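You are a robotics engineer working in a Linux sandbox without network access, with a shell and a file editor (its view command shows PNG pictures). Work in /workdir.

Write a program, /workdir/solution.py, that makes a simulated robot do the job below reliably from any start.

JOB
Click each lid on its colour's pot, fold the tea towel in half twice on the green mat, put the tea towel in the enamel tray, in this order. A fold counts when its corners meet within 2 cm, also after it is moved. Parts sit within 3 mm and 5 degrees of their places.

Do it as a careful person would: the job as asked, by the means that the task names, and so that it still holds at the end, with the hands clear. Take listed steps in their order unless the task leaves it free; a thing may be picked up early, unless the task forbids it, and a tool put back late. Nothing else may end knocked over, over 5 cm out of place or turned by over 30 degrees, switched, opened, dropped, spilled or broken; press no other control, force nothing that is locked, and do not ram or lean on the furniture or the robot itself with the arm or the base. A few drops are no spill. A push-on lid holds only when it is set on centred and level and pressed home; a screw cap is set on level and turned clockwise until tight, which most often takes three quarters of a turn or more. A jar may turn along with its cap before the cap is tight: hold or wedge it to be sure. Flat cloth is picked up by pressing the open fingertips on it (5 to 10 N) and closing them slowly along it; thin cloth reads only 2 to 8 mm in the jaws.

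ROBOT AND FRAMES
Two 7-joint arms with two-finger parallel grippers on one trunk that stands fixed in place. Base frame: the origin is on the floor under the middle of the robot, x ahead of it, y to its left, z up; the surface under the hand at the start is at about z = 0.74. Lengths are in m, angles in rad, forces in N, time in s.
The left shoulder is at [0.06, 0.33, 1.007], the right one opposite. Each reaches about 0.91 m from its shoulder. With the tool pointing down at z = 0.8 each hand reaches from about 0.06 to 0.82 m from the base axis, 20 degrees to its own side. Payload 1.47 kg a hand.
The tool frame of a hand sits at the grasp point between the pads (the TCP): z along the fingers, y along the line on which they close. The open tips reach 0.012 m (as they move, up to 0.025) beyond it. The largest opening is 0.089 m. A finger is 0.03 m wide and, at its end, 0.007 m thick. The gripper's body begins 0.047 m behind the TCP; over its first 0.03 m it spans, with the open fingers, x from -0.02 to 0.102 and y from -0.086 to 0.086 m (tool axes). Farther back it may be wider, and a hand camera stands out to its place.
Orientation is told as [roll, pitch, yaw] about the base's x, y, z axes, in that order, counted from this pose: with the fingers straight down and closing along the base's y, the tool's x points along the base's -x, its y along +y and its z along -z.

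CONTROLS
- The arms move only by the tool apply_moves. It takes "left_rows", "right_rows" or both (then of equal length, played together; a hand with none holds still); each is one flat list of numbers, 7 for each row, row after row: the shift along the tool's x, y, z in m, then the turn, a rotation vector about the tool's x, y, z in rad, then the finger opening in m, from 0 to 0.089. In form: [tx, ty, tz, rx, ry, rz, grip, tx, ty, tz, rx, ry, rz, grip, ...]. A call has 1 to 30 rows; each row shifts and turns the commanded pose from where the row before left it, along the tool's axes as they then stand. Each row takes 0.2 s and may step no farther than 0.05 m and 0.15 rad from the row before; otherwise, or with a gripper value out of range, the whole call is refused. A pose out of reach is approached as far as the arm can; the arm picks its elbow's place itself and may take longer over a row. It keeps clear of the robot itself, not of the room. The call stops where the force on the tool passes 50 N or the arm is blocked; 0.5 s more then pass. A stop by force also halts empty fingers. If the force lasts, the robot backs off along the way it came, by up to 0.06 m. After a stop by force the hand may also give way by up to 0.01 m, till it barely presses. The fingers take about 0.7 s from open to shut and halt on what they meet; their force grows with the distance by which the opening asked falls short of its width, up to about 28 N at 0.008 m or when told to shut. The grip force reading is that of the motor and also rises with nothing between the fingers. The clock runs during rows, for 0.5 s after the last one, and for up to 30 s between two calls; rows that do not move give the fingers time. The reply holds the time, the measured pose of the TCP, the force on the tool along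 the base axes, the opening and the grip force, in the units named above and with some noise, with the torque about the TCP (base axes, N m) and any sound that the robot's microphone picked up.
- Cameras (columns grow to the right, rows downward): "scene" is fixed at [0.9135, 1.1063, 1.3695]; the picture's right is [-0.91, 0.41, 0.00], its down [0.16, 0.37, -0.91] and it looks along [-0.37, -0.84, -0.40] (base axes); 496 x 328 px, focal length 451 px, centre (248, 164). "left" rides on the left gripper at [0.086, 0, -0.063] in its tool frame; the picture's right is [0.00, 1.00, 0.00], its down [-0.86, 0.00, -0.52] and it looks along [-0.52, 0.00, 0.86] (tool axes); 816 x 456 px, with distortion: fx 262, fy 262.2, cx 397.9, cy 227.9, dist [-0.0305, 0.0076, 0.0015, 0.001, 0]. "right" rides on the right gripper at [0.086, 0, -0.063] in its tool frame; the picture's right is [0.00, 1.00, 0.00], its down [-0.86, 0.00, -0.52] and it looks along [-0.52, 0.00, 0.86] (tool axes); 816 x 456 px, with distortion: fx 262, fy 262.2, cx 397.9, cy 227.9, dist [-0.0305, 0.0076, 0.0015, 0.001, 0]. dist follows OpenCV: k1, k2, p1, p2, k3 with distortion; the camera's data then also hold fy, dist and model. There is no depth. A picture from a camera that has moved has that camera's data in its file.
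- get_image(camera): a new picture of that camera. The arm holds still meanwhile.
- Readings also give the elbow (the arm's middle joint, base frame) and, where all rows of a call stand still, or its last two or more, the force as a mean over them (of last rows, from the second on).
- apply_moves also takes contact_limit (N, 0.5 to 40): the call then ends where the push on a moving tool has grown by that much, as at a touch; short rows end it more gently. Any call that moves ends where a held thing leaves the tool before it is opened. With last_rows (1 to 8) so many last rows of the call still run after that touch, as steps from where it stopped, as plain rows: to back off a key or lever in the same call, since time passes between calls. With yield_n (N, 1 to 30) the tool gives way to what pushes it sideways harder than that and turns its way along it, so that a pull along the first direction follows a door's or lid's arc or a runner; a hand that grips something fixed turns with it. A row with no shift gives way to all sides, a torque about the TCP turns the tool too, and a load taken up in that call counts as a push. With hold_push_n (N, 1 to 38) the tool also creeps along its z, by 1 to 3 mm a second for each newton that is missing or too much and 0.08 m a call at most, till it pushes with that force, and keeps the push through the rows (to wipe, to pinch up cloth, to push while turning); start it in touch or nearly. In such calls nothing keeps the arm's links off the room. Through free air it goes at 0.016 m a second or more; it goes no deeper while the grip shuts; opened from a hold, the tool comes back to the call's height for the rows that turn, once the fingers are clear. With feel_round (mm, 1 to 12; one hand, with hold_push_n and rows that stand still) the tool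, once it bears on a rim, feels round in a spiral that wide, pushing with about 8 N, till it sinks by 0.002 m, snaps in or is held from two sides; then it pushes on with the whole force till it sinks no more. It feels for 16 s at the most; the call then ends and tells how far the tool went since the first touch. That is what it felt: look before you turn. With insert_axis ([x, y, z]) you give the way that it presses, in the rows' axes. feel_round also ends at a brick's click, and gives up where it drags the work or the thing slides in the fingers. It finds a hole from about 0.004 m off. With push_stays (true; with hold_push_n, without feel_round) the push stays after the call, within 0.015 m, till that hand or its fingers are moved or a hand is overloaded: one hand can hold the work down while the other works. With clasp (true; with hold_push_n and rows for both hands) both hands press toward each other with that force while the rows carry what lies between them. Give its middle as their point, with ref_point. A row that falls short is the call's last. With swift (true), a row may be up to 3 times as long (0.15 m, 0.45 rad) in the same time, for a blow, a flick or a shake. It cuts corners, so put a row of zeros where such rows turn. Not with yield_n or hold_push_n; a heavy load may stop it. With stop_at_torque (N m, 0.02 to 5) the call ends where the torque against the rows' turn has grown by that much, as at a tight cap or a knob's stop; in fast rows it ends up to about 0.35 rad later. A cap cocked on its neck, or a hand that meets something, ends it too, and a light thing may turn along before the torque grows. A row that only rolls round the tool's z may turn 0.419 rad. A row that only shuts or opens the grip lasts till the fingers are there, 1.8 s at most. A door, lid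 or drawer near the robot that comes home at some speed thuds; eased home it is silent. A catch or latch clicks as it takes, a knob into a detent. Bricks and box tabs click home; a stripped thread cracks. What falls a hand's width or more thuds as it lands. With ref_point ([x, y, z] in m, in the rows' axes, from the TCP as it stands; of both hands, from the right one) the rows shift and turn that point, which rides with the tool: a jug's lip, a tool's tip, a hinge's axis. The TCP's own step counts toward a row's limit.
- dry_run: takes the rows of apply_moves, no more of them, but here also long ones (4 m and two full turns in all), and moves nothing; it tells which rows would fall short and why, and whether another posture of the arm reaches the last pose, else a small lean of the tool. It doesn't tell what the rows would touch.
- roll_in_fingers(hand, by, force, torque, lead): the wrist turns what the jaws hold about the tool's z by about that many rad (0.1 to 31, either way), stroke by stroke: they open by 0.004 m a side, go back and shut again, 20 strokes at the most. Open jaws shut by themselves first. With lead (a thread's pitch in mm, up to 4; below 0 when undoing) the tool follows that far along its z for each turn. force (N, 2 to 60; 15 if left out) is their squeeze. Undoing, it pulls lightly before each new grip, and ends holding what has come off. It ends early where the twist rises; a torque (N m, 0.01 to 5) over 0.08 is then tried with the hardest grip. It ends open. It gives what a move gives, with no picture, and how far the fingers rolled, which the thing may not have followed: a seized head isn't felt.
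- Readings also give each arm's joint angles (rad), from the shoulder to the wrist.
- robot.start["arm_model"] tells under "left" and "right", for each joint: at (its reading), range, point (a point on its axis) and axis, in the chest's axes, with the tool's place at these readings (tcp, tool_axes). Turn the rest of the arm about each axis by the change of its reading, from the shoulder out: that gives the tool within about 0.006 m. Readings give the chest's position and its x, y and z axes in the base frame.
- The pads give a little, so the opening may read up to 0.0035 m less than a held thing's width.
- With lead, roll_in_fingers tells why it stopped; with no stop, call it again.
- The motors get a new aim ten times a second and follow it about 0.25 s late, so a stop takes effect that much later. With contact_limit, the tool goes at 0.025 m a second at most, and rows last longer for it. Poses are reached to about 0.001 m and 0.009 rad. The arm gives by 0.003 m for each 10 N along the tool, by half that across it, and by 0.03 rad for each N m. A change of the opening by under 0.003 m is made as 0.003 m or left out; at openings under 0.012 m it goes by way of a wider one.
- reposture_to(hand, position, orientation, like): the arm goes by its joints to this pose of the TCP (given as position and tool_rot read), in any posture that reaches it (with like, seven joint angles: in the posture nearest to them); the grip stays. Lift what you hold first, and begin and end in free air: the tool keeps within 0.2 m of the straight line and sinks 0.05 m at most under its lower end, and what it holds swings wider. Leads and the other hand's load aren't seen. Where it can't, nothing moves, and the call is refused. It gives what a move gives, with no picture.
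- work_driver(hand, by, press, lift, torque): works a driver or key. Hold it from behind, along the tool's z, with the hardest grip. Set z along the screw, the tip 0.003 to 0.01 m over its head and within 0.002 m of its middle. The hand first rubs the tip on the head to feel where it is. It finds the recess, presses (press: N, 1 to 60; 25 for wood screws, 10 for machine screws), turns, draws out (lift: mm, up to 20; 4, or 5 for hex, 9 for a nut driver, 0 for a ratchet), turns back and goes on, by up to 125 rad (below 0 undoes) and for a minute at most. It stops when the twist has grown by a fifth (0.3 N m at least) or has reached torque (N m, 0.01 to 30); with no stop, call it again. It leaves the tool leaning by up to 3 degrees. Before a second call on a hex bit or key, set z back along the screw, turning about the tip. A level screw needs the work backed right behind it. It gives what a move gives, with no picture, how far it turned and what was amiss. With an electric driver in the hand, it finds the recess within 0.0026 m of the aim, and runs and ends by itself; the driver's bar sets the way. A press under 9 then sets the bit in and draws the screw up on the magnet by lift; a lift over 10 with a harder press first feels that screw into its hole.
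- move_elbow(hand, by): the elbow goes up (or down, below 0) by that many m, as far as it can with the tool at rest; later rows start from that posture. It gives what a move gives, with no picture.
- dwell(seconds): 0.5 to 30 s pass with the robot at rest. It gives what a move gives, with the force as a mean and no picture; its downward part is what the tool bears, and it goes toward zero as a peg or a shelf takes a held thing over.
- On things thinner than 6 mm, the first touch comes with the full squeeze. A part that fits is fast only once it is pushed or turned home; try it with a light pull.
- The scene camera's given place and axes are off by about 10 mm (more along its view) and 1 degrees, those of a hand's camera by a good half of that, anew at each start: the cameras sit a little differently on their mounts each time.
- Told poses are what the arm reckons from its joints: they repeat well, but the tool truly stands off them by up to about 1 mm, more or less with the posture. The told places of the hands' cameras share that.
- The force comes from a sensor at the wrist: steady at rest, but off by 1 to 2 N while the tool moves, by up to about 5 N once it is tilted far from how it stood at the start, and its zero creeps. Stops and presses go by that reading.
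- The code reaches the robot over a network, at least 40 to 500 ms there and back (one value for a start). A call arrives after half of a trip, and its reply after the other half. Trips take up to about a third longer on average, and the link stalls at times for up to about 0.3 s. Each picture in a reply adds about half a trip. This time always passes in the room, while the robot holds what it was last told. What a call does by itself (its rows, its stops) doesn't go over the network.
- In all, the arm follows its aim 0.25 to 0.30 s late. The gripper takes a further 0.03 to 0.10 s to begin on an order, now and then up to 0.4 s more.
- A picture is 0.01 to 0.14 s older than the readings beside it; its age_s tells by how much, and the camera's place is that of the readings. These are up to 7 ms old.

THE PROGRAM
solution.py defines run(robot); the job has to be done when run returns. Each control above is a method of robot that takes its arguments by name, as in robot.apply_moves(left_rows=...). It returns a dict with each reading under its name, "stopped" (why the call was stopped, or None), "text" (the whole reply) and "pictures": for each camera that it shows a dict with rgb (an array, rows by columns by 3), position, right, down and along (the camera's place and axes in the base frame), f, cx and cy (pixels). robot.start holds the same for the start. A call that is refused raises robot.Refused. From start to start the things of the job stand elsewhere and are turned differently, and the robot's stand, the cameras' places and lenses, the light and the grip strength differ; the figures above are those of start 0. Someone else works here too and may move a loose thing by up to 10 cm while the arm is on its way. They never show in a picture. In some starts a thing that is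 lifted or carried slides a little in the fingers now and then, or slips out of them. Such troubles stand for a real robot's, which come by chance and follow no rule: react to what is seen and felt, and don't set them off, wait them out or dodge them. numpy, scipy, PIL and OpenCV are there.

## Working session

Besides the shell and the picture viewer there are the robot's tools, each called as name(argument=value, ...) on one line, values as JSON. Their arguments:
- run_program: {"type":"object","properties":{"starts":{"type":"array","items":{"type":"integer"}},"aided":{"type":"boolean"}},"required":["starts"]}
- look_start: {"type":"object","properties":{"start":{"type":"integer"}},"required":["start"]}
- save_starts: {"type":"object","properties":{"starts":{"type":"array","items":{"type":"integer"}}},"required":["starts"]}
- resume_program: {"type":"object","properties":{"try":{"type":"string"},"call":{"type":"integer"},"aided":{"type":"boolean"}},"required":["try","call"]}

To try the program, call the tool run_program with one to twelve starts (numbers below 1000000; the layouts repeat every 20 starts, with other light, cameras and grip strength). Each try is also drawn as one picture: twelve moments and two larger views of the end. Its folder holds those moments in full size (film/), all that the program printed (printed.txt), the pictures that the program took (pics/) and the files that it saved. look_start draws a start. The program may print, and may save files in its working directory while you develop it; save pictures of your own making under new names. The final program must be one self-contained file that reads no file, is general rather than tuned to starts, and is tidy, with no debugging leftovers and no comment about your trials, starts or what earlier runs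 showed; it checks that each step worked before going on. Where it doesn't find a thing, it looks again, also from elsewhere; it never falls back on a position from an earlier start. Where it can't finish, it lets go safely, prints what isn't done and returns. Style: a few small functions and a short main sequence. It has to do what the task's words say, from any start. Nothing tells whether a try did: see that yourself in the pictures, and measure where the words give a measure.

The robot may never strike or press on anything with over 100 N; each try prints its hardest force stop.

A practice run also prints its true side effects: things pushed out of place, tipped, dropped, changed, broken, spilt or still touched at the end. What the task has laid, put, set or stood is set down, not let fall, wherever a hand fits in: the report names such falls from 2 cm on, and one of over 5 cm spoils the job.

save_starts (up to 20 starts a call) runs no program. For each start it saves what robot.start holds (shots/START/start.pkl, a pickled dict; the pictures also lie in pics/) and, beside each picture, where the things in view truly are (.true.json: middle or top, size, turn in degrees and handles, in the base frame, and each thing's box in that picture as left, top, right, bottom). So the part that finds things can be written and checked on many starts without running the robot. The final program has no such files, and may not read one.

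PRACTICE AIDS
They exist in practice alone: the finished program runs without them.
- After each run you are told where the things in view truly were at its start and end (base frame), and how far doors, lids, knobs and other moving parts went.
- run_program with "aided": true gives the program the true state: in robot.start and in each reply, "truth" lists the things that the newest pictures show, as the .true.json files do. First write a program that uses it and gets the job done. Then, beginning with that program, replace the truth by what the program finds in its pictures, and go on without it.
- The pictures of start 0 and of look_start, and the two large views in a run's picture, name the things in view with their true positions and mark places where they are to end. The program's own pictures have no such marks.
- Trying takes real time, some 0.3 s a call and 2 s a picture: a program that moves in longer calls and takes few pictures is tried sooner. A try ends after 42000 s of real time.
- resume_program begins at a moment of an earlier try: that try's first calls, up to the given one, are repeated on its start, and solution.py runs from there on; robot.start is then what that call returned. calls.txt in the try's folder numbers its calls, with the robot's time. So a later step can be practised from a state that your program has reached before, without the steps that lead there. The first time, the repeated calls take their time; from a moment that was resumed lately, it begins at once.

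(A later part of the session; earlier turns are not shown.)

```bash
cd /workdir && ls && ls runs | tail -15 && wc -l src/*.py dev/*.py && cat dev/x1.py
```

```text
dev
pics
runs
shots
solution.py
src
start0
052_start17
053_start17
054_start17
055_start17
056_start17
057_start17
058_start17
059_start104
059_start109
059_start111
059_start112
059_start114
059_start117
060_start17
061_start17
    42 src/0_head.py
   120 src/1_arms.py
   148 src/2_sight.py
   108 src/3_round_sight.py
   128 src/4_towel_sight.py
   173 src/5_lids.py
   259 src/6_towel.py
     1 dev/cal0.py
     4 dev/crop.py
    23 dev/e1.py
    49 dev/e10.py
    12 dev/e2.py
    54 dev/e3.py
    39 dev/e4.py
   141 dev/e5.py
   170 dev/e6.py
    29 dev/e7.py
    24 dev/e8.py
    28 dev/e9.py
    34 dev/fake.py
    43 dev/kin.py
    23 dev/l0.py
    16 dev/l1.py
    13 dev/l2.py
    18 dev/l3.py
    18 dev/l4.py
     5 dev/l5.py
    17 dev/l6.py
     4 dev/l7.py
    59 dev/lib0.py
   103 dev/lib1.py
   124 dev/lib2.py
    19 dev/lidsum.py
     6 dev/m_lids.py
    30 dev/m_towel.py
    25 dev/mont.py
    15 dev/rounds.py
     9 dev/sl.py
    10 dev/swap.py
    14 dev/t_cal.py
    19 dev/t_col.py
    22 dev/t_lid.py
    22 dev/t_pack.py
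    38 dev/t_pair.py
    14 dev/t_tow.py
    34 dev/t_tow2.py
    16 dev/t_z.py
    22 dev/t_zoom.py
    17 dev/v.py
   105 dev/vis.py
    72 dev/vis2.py
    48 dev/vis3.py
    55 dev/wrap.py
    28 dev/x1.py
   148 dev/x_base.py
  2817 total
def run(robot):
    rig = boot(robot, '017_start17')
    W, way, Y = np.array([0.4508, -0.2125]), 1.5747, np.array([0, 1.0])
    L, S, O = (0.25, 0.25), 0.128, 0.076
    both(rig, pair(W, way - 0.4, 0.3, 0.92, L), pair(W, way, S, 0.82, L), swift=True, grip=O)
    both(rig, pair(W, way, S, 0.767, L), step=0.03)
    close_pressed(rig, HANDS, O, 0.02, 8); corners(rig, 'pinched'); rig.view('left')
    both(rig, pair(W, way, S, 0.772, L), pair(W, way, S, 0.82, L), grip=0.025, step=0.02); corners(rig, 'ridge'); rig.view('left')
    both(rig, pair(W, way, 0.35, 0.9, L), swift=True)
    park(rig, 'right'); lean = np.array([0.3, 0])
    rig.go({'left': [at('left', W, 0.82, PI, lean)]}, swift=True, grip=0.036); rig.view('left')
    rig.go({'left': [at('left', W, 0.774, PI, lean)]}, step=0.02)
    rig.fingers(['left'], [0.024, 0.014, 0.006]); corners(rig, 'shut', 'left'); rig.view('left')
    origin = np.array([0.47, -0.12]); P = hold_at('left', origin, Y, TABLE, PI, lean)
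    rig.go({'left': [at('left', W, 0.83, PI, lean), P(-0.07, 0.2)]})
    if not land(rig, P, origin, Y, 'mat'): return
    rig.fingers(['left'], [0.028, 0.05]); wait(rig, 'left', 3); lengths(rig, 'opened', Y); rig.view('left')
    here = rig.pose('left'); up = np.array([0, 0, 1.0, 0, 0, 0])
    rig.go({'left': [here - 0.007 * up]})
    step = np.array([0, 0, 0.002]) @ tool_axes(here[3], here[4:])
    rig.play({'left': [[0, 0, 0, 0, 0, 0, g] for g in (0.04, 0.033)] + [[*step, 0, 0, 0, g] for g in (0.027, 0.021, 0.015)]}); lengths(rig, 'narrow', Y); rig.view('left')
    rig.fingers(['left'], [0.006]); lengths(rig, 'shut', Y); rig.view('left')
    if rig.gap('left') < 0.003: return
    origin = np.array([0.5, 0.27 - 0.11]); P = hold_at('left', origin, Y, TABLE + 0.013, PI, lean)
    rig.go({'left': [here + 0.03 * up, here + [0, -0.08, 0.15, 0, 0, 0], P(-0.17, 0.255)]}, step=0.04)
    if not land(rig, P, origin, Y, 'tray'): return
    rig.fingers(['left'], [0.028]); rig.go({'left': [rig.pose('left') + 0.04 * up]}, step=0.015); lengths(rig, 'released', Y)
    rig.go({'left': [camera_over((0.47, 0.22), 0.25, PI)]}, grip=OPEN, swift=True); rig.view('left')
```

```bash
cd /workdir && cat src/0_head.py src/1_arms.py src/6_towel.py
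```

```text
"""Clicks the lids on their pots, folds the tea towel twice on the mat and lays it in the tray."""
from collections import namedtuple

import cv2
import numpy as np
from numpy.linalg import norm
from scipy.optimize import least_squares, linear_sum_assignment
from scipy.spatial.transform import Rotation as Rot

PI = np.pi
TABLE = 0.74
MAT_HALF = np.array([0.25, 0.32])
SIDE = {'left': 1, 'right': -1}
HANDS = tuple(SIDE)
OPEN = 0.089


class Unfinished(Exception):
    """A step that could not be done."""


def unit(v):
    v = np.asarray(v, float)
    return v / np.maximum(norm(v, axis=-1, keepdims=True), 1e-9)


def heading(v):
    return np.arctan2(v[1], v[0])


def towards(angle):
    return np.array([np.cos(angle), np.sin(angle)])


def across(v):
    return np.array([-v[1], v[0]])


def bell(error, width):
    return np.exp(-(error / width) ** 2)


# ---------------------------------------------------------------- arms
# A pose is [x, y, z, yaw, lean x, lean y]; the lean swings the fingertips out from straight down.

def tool_axes(yaw, lean):
    turn = Rot.from_rotvec([lean[1], -lean[0], 0]) * Rot.from_rotvec([0, 0, yaw])
    return turn.as_matrix() @ np.diag([-1.0, 1.0, -1.0])


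def from_shoulder(hand, xy):
    return np.asarray(xy[:2]) - [0.06, 0.33 * SIDE[hand]]


def needed_lean(hand, xy, z, way=None):
    """The least lean, outward or else along the line 'way', with which the hand reaches this point."""
    out = from_shoulder(hand, xy)
    way = unit(out) if way is None or abs(way @ unit(out)) < 0.4 else way * np.sign(way @ out)
    for lean in np.arange(0, 1.5, 0.02):
        axis = np.r_[way * np.sin(lean), -np.cos(lean)]
        wrist = np.r_[out, z - 1.007] - 0.247 * axis
        if np.hypot(norm(np.cross(wrist, axis)) - 0.076, wrist @ axis) < 0.635:
            break
    return way * lean


def at(hand, xy, z, yaw, lean=None):
    """The pose whose fingertips stand where those of an upright tool at (xy, z) would."""
    lean = needed_lean(hand, xy, z) if lean is None else lean
    return np.r_[np.r_[xy[:2], z] - 0.024 * (tool_axes(yaw, lean)[:, 2] + [0, 0, 1]), yaw, lean]


def touching(hand, xy, z, yaw, onward=(0, 0)):
    """Like 'at', but with both fingertips level and their lowest edges on the spot, even farther onward."""
    lean = needed_lean(hand, xy + onward, z, towards(yaw))
    edge = 0.015 * lean / max(norm(lean), 0.1)
    return at(hand, xy + edge, z + 0.015 * np.sin(norm(lean)), yaw, lean)


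def camera_over(xy, height, yaw, tip=0.35):
    """The pose that puts the hand's camera that high above a point of the table."""
    lean = -towards(yaw) * tip
    return np.r_[np.r_[xy, TABLE + height] - tool_axes(yaw, lean) @ [0.086, 0, -0.063], yaw, lean]


def yaw_closing_along(hand, angle, xy, later_turn=0.0):
    """The yaw that closes the jaws along this angle and leaves the wrist most room."""
    easiest = heading(from_shoulder(hand, xy)) / 2 + SIDE[hand] * PI - later_turn / 2
    return easiest + (angle - easiest) % PI - PI / 2


def row(a, b, grip):
    first, second = tool_axes(a[3], a[4:]), tool_axes(b[3], b[4:])
    return [*(first.T @ (b[:3] - a[:3])), *Rot.from_matrix(first.T @ second).as_rotvec(), grip]


class Rig:
    """The robot, its latest readings and what is known of the cameras and the mat."""

    def __init__(self, robot):
        self.robot, self.last = robot, robot.start
        self.grip = {hand: OPEN for hand in HANDS}
        self.mount = {hand: np.zeros(6) for hand in HANDS}
        self.cast = {hand: np.zeros(2) for hand in HANDS}
        self.mat = None
        self.snaps = 0          # how many the microphone has picked up
        self.free_edge = -1     # the towel's edge that was laid down first: -1 near, 1 far

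    def pose(self, hand):
        turn = Rot.from_euler('xyz', self.last[hand + '_tool_rot'])
        place, along = self.last[hand + '_position'], turn.apply([0, 0, -1])
        lean = unit(along[:2]) * np.arctan2(norm(along[:2]), -along[2])
        yaw = heading((Rot.from_rotvec([-lean[1], lean[0], 0]) * turn).apply([1, 0, 0]))
        wrist = heading(from_shoulder(hand, place)) + SIDE[hand] * (PI + self.last[hand + '_joint angles'][6])
        return np.r_[place, yaw + 2 * PI * np.round((wrist - yaw) / (2 * PI)), lean]

    def nudged(self, hand, x=0.0, y=0.0, z=0.0):
        """The pose that has the fingertips so far from where they are."""
        pose = self.pose(hand)
        place = pose[:3] + 0.024 * (tool_axes(pose[3], pose[4:])[:, 2] + [0, 0, 1]) + [x, y, z]
        return at(hand, place, place[2], pose[3])

    def gap(self, hand):
        return self.last[hand + '_finger_gap']

    def holds(self, *hands):
        return all(self.grip[hand] == 0 and 0.001 < self.gap(hand) < 0.018 for hand in hands)

    def play(self, rows, **options):
        """Plays rows for one or both hands; tells whether all of them ran."""
        for k in range(0, max(map(len, rows.values())), 30):
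            flat = {hand + '_rows': np.ravel(rows[hand][k:k + 30]).tolist() for hand in rows}
            self.last = self.robot.apply_moves(**flat, **options)
            self.snaps += 'snap' in self.last['text'].partition('heard:')[2]
            if self.last['stopped']:
                return False
        return True

    def go(self, ways, grip=None, step=0.048, swift=False, **options):
        """Moves hands through poses ({hand: [pose, ...]}), in step with each other."""
        turn = 0.138
        if swift:
            step, turn, options = 0.12, 0.38, dict(options, swift=True)
        if grip is not None:
            self.grip.update(dict.fromkeys(ways, grip))
        paths = {hand: [self.pose(hand)] for hand in ways}
        for aims in zip(*ways.values()):
            legs = [aim - paths[hand][-1] for hand, aim in zip(ways, aims)]
            count = int(max(max(norm(leg[:3]) / step, norm(leg[3:]) / turn) for leg in legs)) + 1
            for hand, aim in zip(ways, aims):
                paths[hand] += list(np.linspace(paths[hand][-1], aim, count + 1)[1:])
        rows = {hand: [row(a, b, self.grip[hand]) for a, b in zip(path, path[1:])] for hand, path in paths.items()}
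        return self.play(rows, **options)

    def fingers(self, hands, gaps):
        self.grip.update(dict.fromkeys(hands, gaps[-1]))
        return self.play({hand: [[0] * 6 + [gap] for gap in gaps] for hand in hands})

    def view(self, hand):
        return View(self.robot.get_image(camera=hand)['pictures'][hand], self.mount[hand], self.cast[hand])


# ---------------------------------------------------------------- handling the towel

def near_line(rig):
    """The x on which the towel's near edge is laid."""
    return max(rig.mat[0] - MAT_HALF[0] + 0.02, 0.37)


def look_at_mat(rig):
    """Lifts both hands clear; gives the towel's outline and the view."""
    aims = {'left': at('left', rig.mat + [-0.1, 0.5], 1.02, PI),
            'right': camera_over([max(rig.mat[0] - 0.05, 0.46), rig.mat[1]], 0.5, -PI)}
    rig.go({hand: [rig.nudged(hand, z=max(0, 0.9 - rig.pose(hand)[2])), aims[hand]] for hand in HANDS},
           grip=OPEN, swift=True)
    view = rig.view('right')
    return towel_outline(view, rig.mat, MAT_HALF + 0.1, TABLE + 0.003, rig.mat), view


def squeeze(rig, hands, opening, force):
    """Presses the open fingertips on the cloth and closes them slowly."""
    gaps = [opening, *np.arange(opening, 0.0135, -0.005), 0, 0, 0, 0]
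    rig.grip.update(dict.fromkeys(hands, 0))
    rows = [[0.0002 * (-1) ** k, 0, 0, 0, 0, 0, gap] for k, gap in enumerate(gaps)]
    rig.play(dict.fromkeys(hands, rows), hold_push_n=force)


def widen(rig, outward, opening, force=6):
    """Presses the fingertips on the cloth and parts them: one stays, one strokes it {hand: outward}."""
    rows = {}
    for hand, way in outward.items():
        pose = rig.pose(hand)
        gaps = np.r_[[rig.grip[hand]] * 3, np.linspace(max(rig.grip[hand] + 0.005, 0.014), opening, 10), opening]
        path = np.c_[np.outer(gaps / 2, way), -0.0115 * (gaps / 0.085) ** 3] @ tool_axes(pose[3], pose[4:])
        path[1::2, 0] += 0.0002
        rows[hand] = np.c_[np.diff(path, axis=0), np.zeros((len(gaps) - 1, 3)), gaps[1:]]
    rig.grip.update(dict.fromkeys(outward, opening))
    rig.play(rows, hold_push_n=force)
    rig.go({hand: [rig.pose(hand) + [0, 0, 0.04, 0, 0, 0]] for hand in outward})


def come_down(rig, poses, opening):
    rig.go({hand: [at(hand, pose, pose[2] + 0.06, pose[3])] for hand, pose in poses.items()}, grip=opening, swift=True)
    rig.go({hand: [pose] for hand, pose in poses.items()}, step=0.03)


def pinch(rig, spots, opening=0.045, force=7):
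    """Pinches up the cloth at {hand: (xy, yaw)}; tells whether every hand got some."""
    come_down(rig, {hand: touching(hand, xy, TABLE + 0.03, yaw) for hand, (xy, yaw) in spots.items()}, opening)
    squeeze(rig, spots, opening, force)
    return rig.holds(*spots)


def smooth(rig, corners):
    """Pulls the creases out of corners {hand: (tip, inward, _)}, then strokes their tips flat."""
    outward = {hand: -inward for hand, (_, inward, _) in corners.items()}
    for inset, opening, tilt in ((0.028, 0.045, 0), (0.04, 0.014, 0.035)):
        poses = {}
        for hand, (tip, inward, _) in corners.items():
            yaw = yaw_closing_along(hand, heading(inward), tip)
            poses[hand] = touching(hand, tip + inset * inward, TABLE + 0.029, yaw, -0.035 * inward)
            poses[hand][4:] -= tilt * inward
        come_down(rig, poses, opening)
        widen(rig, outward, 0.085)


def pinch_tips(rig, found, turn):
    """Pinches {hand: tip}, a little deeper after a miss; the wrists keep room for a later turn."""
    for inset in (0.024, 0.033):
        pinch(rig, {hand: (pinch_point(tip, inset), yaw_closing_along(hand, heading(tip.inward), tip.place, turn))
                    for hand, tip in found.items() if not rig.holds(hand)})
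        if rig.holds(*found):
            return True
    return False


def pinch_middle(rig, xy, yaw):
    """Pinches up both layers of the doubled towel; any other hold is spread out again."""
    pinch(rig, {'right': (xy, yaw)}, 0.082, 10)
    rig.go({'right': [at('right', xy, TABLE + 0.07, yaw)]})
    if 0.0027 < rig.gap('right') < 0.0095:
        return True
    rig.go({'right': [touching('right', xy, TABLE + 0.031, yaw)]})
    widen(rig, {'right': np.zeros(2)}, 0.085)
    return False


def let_go(rig, hands, onward=(0, 0)):
    rig.fingers(hands, [0.015, 0.028])
    rig.go({hand: [rig.nudged(hand, *onward, 0.03)] for hand in hands}, step=0.015)


def put_down(rig):
    """Lowers whatever cloth is still held on to the mat and opens the hands."""
    for hand in HANDS:
        pose = rig.pose(hand)
        if rig.holds(hand) and pose[2] > TABLE + 0.06:
            spot = [near_line(rig) + 0.1, rig.mat[1] + 0.12 * SIDE[hand]]
            rig.go({hand: [at(hand, spot, pose[2], pose[3]), at(hand, spot, TABLE + 0.045, pose[3])]})
    shut = [hand for hand in HANDS if rig.grip[hand] == 0]
    if shut:
        let_go(rig, shut)


def drag_out(rig, tip):
    """Lifts the towel by one tip, so that it falls open, and trails it along the mat."""
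    turn = (PI / 2 - heading(tip.inward) + PI / 2) % PI - PI / 2
    if pinch_tips(rig, {'right': tip}, turn):
        x, y, yaw = near_line(rig) + 0.1, rig.mat[1], rig.pose('right')[3]
        lift = [rig.nudged('right', z=0.02), at('right', (tip.place + rig.mat) / 2, 1.05, yaw),
                at('right', (x + 0.04, y + 0.23), 1.31, yaw + turn)]
        path = ((x + 0.04, y + 0.23), 1.27), ((x, y - 0.24), 0.8), ((x, y - 0.27), 0.775)
        if rig.go({'right': lift}):
            rig.go({'right': [at('right', spot, z, yaw + turn) for spot, z in path]})
    put_down(rig)


def lay_out(rig, depth, slack, way):
    """Lifts what both hands hold, draws it taut and lays it on the mat, moving along x that way (1 or -1)."""
    left, right = rig.pose('left'), rig.pose('right')
    span, turn = norm(left[:2] - right[:2]) - 0.012, PI / 2 - heading(left - right)
    yaw = {'left': left[3] + turn, 'right': right[3] + turn}

    def poses(*path):
        return {hand: [at(hand, (x, rig.mat[1] + 0.02 + SIDE[hand] * span / 2), z, yaw[hand]) for x, z in path]
                for hand in HANDS}

    near, closer = near_line(rig), 0.006 * unit(left - right)[:2]
    ways = poses((near + 0.05, TABLE + depth + 0.09))
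    for hand in HANDS:
        ways[hand][:0] = [rig.nudged(hand, *(-SIDE[hand] * closer), height) for height in (0.015, 0.08)]
    if not rig.go(ways) or not rig.holds(*HANDS):
        return False
    rig.go({'right': [rig.nudged('right', y=-0.09)]}, step=0.005, contact_limit=2)
    span = rig.pose('left')[1] - rig.pose('right')[1] - slack
    if span > 0.43 and depth > SHORT / 2:
        depth -= 0.04
    farthest = 0.06 + np.sqrt(0.85 ** 2 - (rig.mat[1] - 0.11) ** 2)
    start, end = (near - 0.11, near + depth) if way > 0 else (min(near + depth + 0.135, farthest), near + 0.025)
    top = TABLE + depth + 0.035
    path = (start, top + 0.04), (start + 0.01 * way, top), (end - 0.04 * way, TABLE + 0.055), (end, TABLE + 0.034)
    if not rig.holds(*HANDS) or not rig.go(poses(*path)) or not rig.holds(*HANDS):
        return False
    if way > 0:
        let_go(rig, HANDS, (0.025, 0))
    else:
        widen(rig, {hand: across(towards(yaw[hand])) * np.sign(np.sin(yaw[hand])) for hand in HANDS}, 0.055)
    rig.free_edge = -way
    return True


def trail(rig, hand, path):
    """Moves what the hand holds through [(xy, height, yaw), ...]; tells whether it is still held."""
    return rig.go({hand: [at(hand, xy, TABLE + height, yaw) for xy, height, yaw in path]}) and rig.holds(hand)


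def free_edge(rig, sheet):
    return sheet.near if rig.free_edge < 0 else sheet.far


def lies_flat(rig, outline):
    sheet = as_sheet(outline)
    return (abs(sheet.length - LONG) < 0.015 and sheet.along[1] > 0.9 and sheet.widths.min() > SHORT - 0.035
            and fit_line(free_edge(rig, sheet))[2] < 0.005)


def smoothed(rig, outline):
    """Smooths the corners of the spread towel; gives its outline once they all lie square, else None."""
    due = sheet_corners(outline)
    for _ in range(3):
        for edge in (-1, 1):
            corners = {hand: due[hand, edge] for hand in HANDS if (hand, edge) in due}
            if corners:
                smooth(rig, corners)
        outline, _ = look_at_mat(rig)
        if not len(outline) or not lies_flat(rig, outline):
            return None
        due = {key: corner for key, corner in sheet_corners(outline).items() if corner[2] > 0.009}
        if not due:
            return outline
    return None


def spread(rig, tangled):
    """Spreads the towel on the mat and gives its outline; a tangled one is first shaken out."""
    pair, turn_over = None, False
    for _ in range(12):
        outline, view = look_at_mat(rig)
        if not len(outline):
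            continue
        if lies_flat(rig, outline) and not turn_over:
            outline, turn_over = smoothed(rig, outline), True
            if outline is not None:
                return outline
            continue
        found = tips(outline, view)
        pair = None if tangled or pair and area(outline) < 0.05 else best_pair(outline, found)
        if pair:
            neat = area(outline) > 0.095 and lies_beyond(outline, pair) and not turn_over
            if pinch_tips(rig, pair, PI / 2 - heading(pair['left'].place - pair['right'].place)):
                lay_out(rig, SHORT - 0.03, 0.01, -1 if neat else 1)
            put_down(rig)
        else:
            drag_out(rig, max(found, key=lambda tip: tip.clean + 2 * norm(tip.place - outline.mean(0))
                              - 20 * max(norm(from_shoulder('right', pinch_point(tip))) - 0.71, 0)))
        tangled = turn_over = False
    raise Unfinished('the towel could not be spread out')


def fold_first(rig, outline):
    """Lifts the towel by the ends of its long middle line and lays it down doubled."""
    sheet = as_sheet(outline)
    middle = free_edge(rig, sheet) + rig.free_edge * across(sheet.along) * SHORT / 2
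    turn = PI / 2 - heading(sheet.along)
    spots = {}
    for hand, end in zip(HANDS, (middle[-3:], middle[:3])):
        outward = SIDE[hand] * sheet.along
        xy = exit_point(outline, end.mean(0), outward) - 0.022 * outward
        spots[hand] = xy, yaw_closing_along(hand, heading(across(outward)), xy, turn)
    done = pinch(rig, spots) and lay_out(rig, SHORT / 2 - 0.01, 0.005, 1)
    put_down(rig)
    return done


def middle_line(outline):
    """Both ends (right, left) of the line that runs along the middle of a folded towel."""
    sheet = as_sheet(outline)
    middle, along, _ = fit_line((sheet.near + sheet.far) / 2)
    return exit_point(outline, middle, -along), exit_point(outline, middle, along)


def fold_second(rig, outline, tray):
    """Lifts the doubled towel by its middle and lays it down doubled again, heading for the tray."""
    right, left = middle_line(outline)
    middle, turn = (right + left) / 2, PI / 2 - heading(left - right)
    yaw = yaw_closing_along('right', heading(left - right), middle, turn)
    if not pinch_middle(rig, middle, yaw):
        return None
    end = np.array([min(tray[0] - 0.01, 0.72), np.clip(0.04, rig.mat[1] + 0.2, rig.mat[1] + 0.28)])
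    landing = (0.39, 0.25), (0.37, 0.232), (0.24, 0.185), (0.03, 0.055), (0, 0.034)
    path = [(middle, 0.1, yaw), (middle, 0.26, yaw)] + [(end - [0, back], height, yaw + turn) for back, height in landing]
    if not trail(rig, 'right', path):
        put_down(rig)
        return None
    let_go(rig, ['right'])
    return end


def carry(rig, fold, tray):
    """Takes the folded towel by its fold and draws it into the tray."""
    come_down(rig, {'left': touching('left', fold, TABLE + 0.033, PI)}, 0.05)
    rig.fingers(['left'], [0.04, 0.03, 0.02, 0.013, 0, 0])
    if not rig.holds('left') and not pinch(rig, {'left': (fold - [0, 0.003], PI)}, 0.055, 10):
        return False
    steps = (-0.16, 0.1), (0.04, 0.1), (0.085, 0.065), (0.11, 0.047)
    if not trail(rig, 'left', [(fold + [0, 0.01], 0.06, PI)] + [(tray + [0, y], height, PI) for y, height in steps]):
        return False
    let_go(rig, ['left'])
    return True
```

```bash
cd /workdir && cat dev/x_base.py; cat dev/last.sh dev/xmk.sh dev/mk.sh dev/wrap.py
```

```text
import re as _re, os as _os
def boot(robot, rundir):
    L = open('/workdir/runs/%s/log.txt' % rundir).read(); x = np.array(_re.findall(r'\nmat \[([^\]]*)\]', L)[-1].split(), float)
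    rig = Rig(robot); rig.mount = {'left': x[:6], 'right': x[6:12]}; rig.mat = x[12:14]
    m = _re.findall(r"\ncast .*?\[(.*?)\].*?\[(.*?)\]", L)
    rig.cast = dict(zip(HANDS, [np.array(c.split(','), float) for c in m[-1]])) if m else {'left': np.array([0.04, -0.02]), 'right': np.array([0.0, 0.0])}
    for h in HANDS: rig.grip[h] = 0 if rig.gap(h) < 0.013 else rig.gap(h)
    return rig
def corners(rig, tag, hand='right'):
    T = [x for x in rig.last.get('truth') or [] if x['name'] == 'tea towel']
    if T:
        C = np.array(T[0]['own_corners']); p = rig.pose(hand)
        log('C', tag, np.round(1e3 * (C - [p[0], p[1], 0.74])).astype(int).tolist(), 'max', int(1e3 * max(norm(a - b) for a in C for b in C)))
def variant(n):
    for k in range(n):
        try: _os.mkdir('/workdir/dev/lock/%d' % k); return k
        except FileExistsError: pass
    return n - 1
def wait(rig, hand, n=5):
    rig.play({hand: [[0] * 6 + [rig.grip[hand]]] * n})
def true_corners(rig):
    return np.array([x for x in rig.last['truth'] if x['name'] == 'tea towel'][0]['own_corners'])
def narrow(rig, hand, start, end, force, bias=np.zeros(2), n=8):
    pose = rig.pose(hand)
    gaps = np.r_[[start] * 3, np.linspace(start, end, n + 1)[1:], end]
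    path = np.c_[np.outer(gaps / 2, bias), -0.0115 * (gaps / 0.085) ** 3] @ tool_axes(pose[3], pose[4:])
    path[1::2, 0] += 0.0002
    rig.grip[hand] = end
    rig.play({hand: np.c_[np.diff(path, axis=0), np.zeros((len(gaps) - 1, 3)), gaps[1:]]}, hold_push_n=force)
def square_up(rig, hand, tip, inward, depth, ends, floor=TABLE, force=4):
    yaw = yaw_closing_along(hand, heading(across(inward)), tip)
    come_down(rig, {hand: touching(hand, tip + (depth - 0.015) * inward, floor + 0.018, yaw)}, 0.085)
    gap = 0.085
    for end in ends:
        narrow(rig, hand, gap, end, force, n=max(2, int((gap - end) / 0.005))); gap = end; corners(rig, 'narrowed %.3f' % end, hand)
    rig.go({hand: [rig.pose(hand) + [0, 0, 0.002, 0, 0, 0], rig.pose(hand) + [0, 0, 0.05, 0, 0, 0]]}, grip=gap + 0.008)
    corners(rig, 'squared', hand)
def slide(rig, hand, xy, yaw, shift, floor=TABLE, force=4, opening=0.06):
    come_down(rig, {hand: touching(hand, xy, floor + 0.03, yaw)}, opening)
    pose = rig.pose(hand); n = int(norm(shift) / 0.003) + 1
    step = np.r_[shift / n, 0] @ tool_axes(pose[3], pose[4:])
    rig.play({hand: [[0.0002 * (-1) ** k, 0, 0, 0, 0, 0, opening] for k in range(4)] + [[*step, 0, 0, 0, opening]] * n}, hold_push_n=force)
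    corners(rig, 'slid', hand)
    rig.go({hand: [rig.pose(hand) + [0, 0, 0.05, 0, 0, 0]]}); corners(rig, 'lifted', hand)
def fence(rig, hand, edge, inward, ends, floor=TABLE, force=5):
    """edge: point on the protruding end; the outer finger lands on it, the inner one stays."""
    yaw = yaw_closing_along(hand, heading(inward), edge)
    come_down(rig, {hand: touching(hand, edge + (0.0425 + 0.004) * inward, floor + 0.021, yaw)}, 0.085)
    gap = 0.085
    for end in ends:
        narrow(rig, hand, gap, end, force, bias=-inward, n=max(2, int((gap - end) / 0.005))); gap = end; corners(rig, 'fence %.3f' % end, hand)
    rig.go({hand: [rig.pose(hand) + [0, 0, 0.05, 0, 0, 0]]}, step=0.02)
    corners(rig, 'fenced', hand)
def park(rig, hand):
    rig.go({hand: [at(hand, (0.35, 0.47 * SIDE[hand]), 1.05, SIDE[hand] * PI)]}, swift=True)
def sweep(rig, hand, outward, gaps, force):
    """Pressed finger move; the finger on the outward side moves, the other stays."""
    pose, gaps = rig.pose(hand), np.asarray(gaps, float)
    real = np.maximum(gaps, 0.005)
    path = np.c_[np.outer(real / 2, outward), -0.0115 * (real / 0.085) ** 3] @ tool_axes(pose[3], pose[4:])
    path[1::2, 0] += 0.0002
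    rig.grip[hand] = gaps[-1]
    rig.play({hand: np.c_[np.diff(path, axis=0), np.zeros((len(gaps) - 1, 3)), gaps[1:]]}, hold_push_n=force)
def grab_end(rig, hand, edge, outward, floor, depth=0.06, force=7):
    opening = depth + 0.008
    yaw = yaw_closing_along(hand, heading(outward), edge)
    come_down(rig, {hand: touching(hand, edge + (opening / 2 - depth) * outward, floor + 0.029, yaw)}, opening)
    sweep(rig, hand, outward, [opening] * 4 + list(np.linspace(opening, 0.014, 11)[1:]) + [0] * 4, force)
    return yaw
def drop_end(rig, hand, outward, opening=0.075, force=6):
    sweep(rig, hand, outward, [0] * 4 + list(np.linspace(0.014, opening, 10)) + [opening], force)
    corners(rig, 'stroked', hand)
    rig.go({hand: [rig.pose(hand) + [0, 0, 0.04, 0, 0, 0]]})
def pair(centre, way, span, z, leans):
    """way: heading of the strip; left takes the near side"""
    side = across(towards(way)); out = {}
    for hand, lean in zip(HANDS, leans):
        s = SIDE[hand] * side
        out[hand] = at(hand, centre + s * (span / 2 - 0.015), z + 0.015 * np.sin(lean), way - PI / 2 - (PI if hand == 'right' else 0), -s * lean)
    return out
def both(rig, *poses, **kw):
    return rig.go({h: [p[h] for p in poses] for h in HANDS}, **kw)
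def close_pressed(rig, hands, start, end, force, settle=3):
    n = max(2, int(round((start - end) / 0.005)))
    gaps = np.r_[[start] * settle, np.linspace(start, end, n + 1)[1:], end]
    rig.grip.update(dict.fromkeys(hands, end))
    rig.play(dict.fromkeys(hands, [[0.0002 * (-1) ** k, 0, 0, 0, 0, 0, g] for k, g in enumerate(gaps)]), hold_push_n=force)
def lengths(rig, tag, d):
    C = true_corners(rig)[[0, 3, 2, 1]]; T = [x for x in rig.last['truth'] if x['name'] == 'tea towel'][0]
    log('L', tag, 'along', np.round(-1e3 * (C[:, :2] - C[0, :2]) @ d).tolist(), 'side', np.round(1e3 * (C[:, :2] - C[0, :2]) @ across(d)).tolist(), 'z', np.round(1e3 * (C[:, 2] - 0.74)).tolist(),
        'max', int(1e3 * max(norm(a - b) for a in C for b in C)), 'top', T['top_z'], 'c0', C[0, :2])
def jog(rig, hand, stop, d, travel, floor=TABLE, tilt=0.08, force=5, hold=0.015):
    opening = travel + hold
    pose = touching(hand, stop + d * opening / 2, floor + 0.032, yaw_closing_along(hand, heading(d), stop))
    pose[4:] += tilt * d; pose[:2] -= 0.024 * tilt * d
    come_down(rig, {hand: pose}, opening)
    sweep(rig, hand, d, [opening] * 5 + list(np.linspace(opening, hold, int(travel / 0.004) + 2)[1:]) + [hold] * 2, force); lengths(rig, 'jogged', d); rig.view(hand)
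    rig.go({hand: [rig.pose(hand) + [0, 0, 0.05, 0, 0, 0]]}); lengths(rig, 'lifted', d)
def push_end(rig, hand, start, d, travels, floor, force=4):
    yaw = yaw_closing_along(hand, heading(d), start)
    come_down(rig, {hand: touching(hand, start - 0.007 * d, floor + 0.028, yaw)}, 0.0)
    pose = rig.pose(hand); axes = tool_axes(pose[3], pose[4:])
    for k, travel in enumerate(travels):
        n = int(travel / 0.003) + 1; step = np.r_[d * travel / n, 0] @ axes
        rig.play({hand: [[0.0002 * (-1) ** j, 0, 0, 0, 0, 0, 0] for j in range(4 if k == 0 else 0)] + [[*step, 0, 0, 0, 0]] * n}, hold_push_n=force)
        lengths(rig, 'pushed', d); rig.view(hand)
    rig.go({hand: [rig.nudged(hand, *(-0.004 * d), 0.003), rig.nudged(hand, *(-0.004 * d), 0.05)]}); lengths(rig, 'off', d)
def tips_at(point, yaw, lean):
    return np.r_[point - 0.024 * tool_axes(yaw, lean)[:, 2], yaw, lean]
def hung(rig, tag, d, hand='left'):
    C = true_corners(rig)[[0, 3, 2, 1]]; p = rig.pose(hand)
    log('H', tag, 'below', np.round(1e3 * (p[2] - C[:, 2])).tolist(), 'ahead', np.round(1e3 * (C[:, :2] - p[:2]) @ d).tolist(), 'side', np.round(1e3 * (C[:, :2] - p[:2]) @ across(d)).tolist(), 'max', int(1e3 * max(norm(a - b) for a in C for b in C)))
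    return p[2] - C[:, 2]
def hold_at(hand, origin, d, floor, yaw, lean=np.zeros(2)):
    return lambda s, h: at(hand, origin + s * d, floor + h, yaw, lean)
def knock(rig, hand, P, d, h1, back, tag, verbose=False, look=True):
    rig.go({hand: [P(-0.085, h1 + 0.035)]}, step=0.04)
    rig.go({hand: [P(-0.075, h1 + 0.02), P(0.0, h1 - 0.012), P(0.03, h1)]}, step=0.02); hung(rig, tag + ' trail', d, hand)
    if verbose: rig.view(hand)
    rig.go({hand: [P(0.03 - back, h1)]}, step=0.012); hung(rig, tag + ' back', d, hand)
    rig.go({hand: [P(0.03 - back, h1 - 0.022)]}, step=0.012); lengths(rig, tag + ' touch', d)
    rig.go({hand: [P(0.03 - back + 0.03, 0.155), P(0.03 - back + 0.09, 0.1)]}, step=0.025); lengths(rig, tag + ' mid', d); hung(rig, tag + ' mid', d, hand)
    if look: rig.view(hand)
    C = true_corners(rig); return max(norm(a - b) for a in C for b in C)
def spread_now(rig):
    C = true_corners(rig); return max(norm(a - b) for a in C for b in C)
def knock2(rig, P, d, h1, back, tag):
    both(rig, P(-0.07, h1 + 0.03), step=0.04)
    both(rig, P(-0.065, h1 + 0.016), P(0.0, h1 - 0.012), P(0.03, h1), step=0.02); hung(rig, tag + ' trail', d); lengths(rig, tag + ' trail', d)
    both(rig, P(0.03 - back, h1), step=0.012); hung(rig, tag + ' back', d)
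    both(rig, P(0.03 - back, h1 - 0.022), step=0.012); lengths(rig, tag + ' touch', d)
    both(rig, P(0.03 - back + 0.025, 0.155), P(0.03 - back + 0.08, 0.1), step=0.025); lengths(rig, tag + ' mid', d); hung(rig, tag + ' mid', d)
    rig.view('left'); return spread_now(rig)
def along_now(rig, origin, d):
    return (true_corners(rig)[[0, 3, 2, 1], :2] - origin) @ d
def land(rig, P, origin, d, tag, start=-0.07, rounds=1):
    def go(*way, step): rig.go({'left': [P(*w) for w in way]}, step=step)
    go((start, 0.255), step=0.045); wait(rig, 'left', 1); Ls = hung(rig, tag + ' hang', d); lengths(rig, tag + ' hang', d)
    if Ls.max() > 0.25: return False
    k = Ls[:2].min() - 0.218
    go((start + 0.005, 0.236 + k), (start + 0.1, 0.19 + k), (0.16, 0.11 + k), step=0.025); lengths(rig, tag + ' flat', d); hung(rig, tag + ' flat', d); rig.view('left')
    s = 0.16; A = along_now(rig, origin, d); b = A[0]; s -= A[3] - b - 0.005
    for _ in range(rounds):
        go((b + 0.07, 0.165 + k), (b + 0.005, 0.205 + k), step=0.025); lengths(rig, tag + ' up', d)
        go((b - 0.025, 0.207 + k), step=0.015); lengths(rig, tag + ' back', d); hung(rig, tag + ' back', d)
        go((b - 0.005, 0.183 + k), (b + 0.045, 0.145 + k), (s, 0.11 + k), step=0.02); lengths(rig, tag + ' mid', d); hung(rig, tag + ' mid', d); rig.view('left')
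    go((s + 0.018, 0.07 + k), (s + 0.028, 0.042), step=0.02); lengths(rig, tag + ' down', d); hung(rig, tag + ' down', d); rig.view('left')
    return True
#!/bin/bash
cd /workdir; date; d=${1:-$(ls -d runs/*|tail -1)}; echo $d; grep -E "^(L|H|C|Trace|.*Error|.*reach|.*left the)" $d/log.txt | sed 's/np.float64//g; s/\.0\([],]\)/\1/g' | cut -c1-160
#!/bin/bash
cd /workdir; cat dev/x_base.py $1 > /tmp/x_main.py; dev/mk.sh /tmp/x_main.py "$2"
#!/bin/bash
# usage: mk.sh main.py "traced names"
cd /workdir; { cat src/[0-6]_*.py; cat $1; echo "TRACE = '$2'.split()"; cat dev/wrap.py; } > solution.py; python3 -m pyflakes solution.py 2>/dev/null; python3 -c "import ast;ast.parse(open('/workdir/solution.py').read())"


# ======== development wrapper
import pickle as _pickle, time as _time
_LOG = open('log.txt', 'w'); LIDLOG = [False]
def log(*a): print(*a, file=_LOG, flush=True)
def _short(v):
    if isinstance(v, np.ndarray): return str(v.round(4).tolist()) if v.size < 13 else '<%s>' % (v.shape,)
    if isinstance(v, (float, np.floating)): return '%.4f' % v
    if isinstance(v, dict): return '{' + ', '.join('%s: %s' % (k, _short(x)) for k, x in v.items()) + '}'
    if isinstance(v, (list, tuple)): return '(' + ', '.join(map(_short, v[:8])) + ')'
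    if isinstance(v, (Rig, View)): return type(v).__name__
    return str(v)
def _towel(r):
    T = [x for x in r.get('truth') or [] if x['name'] == 'tea towel']
    if not T: return ''
    C = np.array(T[0]['own_corners'])
    return 'D%s Z%s' % ([int(1e3 * norm(C[i] - C[j])) for i, j in ((0, 3), (1, 2), (0, 1), (2, 3), (0, 2), (1, 3))], [int(round(1e3 * (z - 0.74))) for z in C[:, 2]])
class _Proxy:
    def __init__(s, robot): s._r = robot; s.start = robot.start; s.Refused = robot.Refused; s.n = 0; s.k = 0; s.rig = None
    def __getattr__(s, name):
        f = getattr(s._r, name)
        def call(**kw):
            t = _time.time(); r = f(**kw); s.k += 1
            if name == 'get_image':
                s.n += 1; _pickle.dump(r, open('shot%03d_%s.pkl' % (s.n, kw['camera']), 'wb'))
                T = [x for x in r.get('truth') or [] if x['name'] == 'tea towel']; extra = ''
                if T:
                    C = np.array(T[0]['own_corners'])
                    extra = '%s open %.2f d %s' % (C.tolist(), T[0]['lies_open'], [int(1e3 * norm(C[i] - C[j])) for i, j in ((0, 3), (1, 2), (0, 1), (2, 3), (0, 2), (1, 3))])
                if LIDLOG[0]: extra = ' '.join('%s t%d' % (x['centre'], x['tilt']) for x in sorted(r.get('truth') or [], key=lambda x: x.get('centre', [0, 0])[1]) if x['name'] in ('pot lid', 'finger paint set'))
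                log('  #%d shot%03d_%s' % (s.k, s.n, kw['camera']), extra)
            else:
                hs = [h for h in HANDS if h + '_rows' in kw or kw.get('hand') == h]
                log('  #%d t=%.1f real %.0f' % (s.k, r['time_s'], _time.time() - t), *['%s %s %s F%s gap %.4f %s' % (h[0], r[h + '_position'], np.round(r[h + '_tool_rot'], 2).tolist(), r[h + '_wrist_force'], r[h + '_finger_gap'], r[h + '_gripper_force']) for h in hs],
                    {k: v for k, v in kw.items() if 'rows' not in k and k != 'swift'} or '', r['stopped'] or '', *[l for l in r['text'].split('\n') if 'heard' in l or 'short' in l or 'felt' in l or 'feel' in l], '' if LIDLOG[0] else _towel(r))
            return r
        return call
def _trace(name):
    f = globals()[name]
    def g(*a, **kw):
        log('>', name, ', '.join(_short(x) for x in a if not isinstance(x, (Rig, View))))
        r = f(*a, **kw)
        log('<', name, _short(r))
        if name == 'true_up': log('mount', a[0].mount['left'].round(4))
        if name == 'calibrate': log('cast', a[0].cast); log('mat', np.r_[a[0].mount['left'], a[0].mount['right'], a[0].mat].round(4))
        return r
    globals()[name] = g
for _n in TRACE: _trace(_n)
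_run = run
def run(robot):
    try: _run(_Proxy(robot))
    except Unfinished as e: log('UNFINISHED', e)
    except Exception:
        import traceback; log(traceback.format_exc()); raise
```

resume_program(try="061_start17", call=71, aided=true)

```text
start 17: the program ran to its end; ended at 266 s after 47 calls; force stops 0; side effects: none; picture: runs/062_start17/film.png
truly, at the start (base frame, m): pot lid middle [0.257, 0.208, 0.757], turned -90.0 degrees; pot lid middle [0.261, 0.44, 0.754], turned -105.0 degrees; pot lid middle [0.247, 0.117, 0.757], turned 129.0 degrees; pot lid middle [0.257, 0.27, 0.757], turned -90.0 degrees; pot lid middle [0.257, 0.332, 0.757], turned -90.0 degrees; tea towel middle [0.331, -0.399, 0.759], its own corners [[0.323, -0.362, 0.741], [0.451, -0.472, 0.743], [0.372, -0.424, 0.793], [0.21, -0.346, 0.741]], 25% lying open; green mat top [0.45, -0.22, 0.74], turned 90.0 degrees; enamel tray top [0.5, 0.27, 0.753], turned -90.0 degrees; drying rack middle [0.53, 0.615, 0.754], turned -90.0 degrees; enamel tray middle [0.5, 0.27, 0.761], turned -90.0 degrees
truly, at the end (base frame, m): pot lid middle [0.257, 0.208, 0.757], turned -90.0 degrees; pot lid middle [0.261, 0.44, 0.754], turned -105.0 degrees; pot lid middle [0.247, 0.117, 0.757], turned 129.0 degrees; pot lid middle [0.257, 0.27, 0.757], turned -90.0 degrees; pot lid middle [0.257, 0.332, 0.757], turned -90.0 degrees; tea towel middle [0.505, 0.28, 0.758], its own corners [[0.428, 0.185, 0.754], [0.445, 0.171, 0.758], [0.444, 0.167, 0.756], [0.437, 0.163, 0.754]], 26% lying open; green mat top [0.45, -0.22, 0.74], turned 90.0 degrees; enamel tray top [0.5, 0.27, 0.753], turned -90.0 degrees; finger paint board middle [0.425, 0.27, 0.744], turned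 -90.0 degrees; finger paint set middle [0.335, 0.27, 0.769], turned -90.0 degrees; enamel tray middle [0.5, 0.27, 0.761], turned -90.0 degrees; drying rack middle [0.53, 0.615, 0.754], turned -90.0 degrees
```

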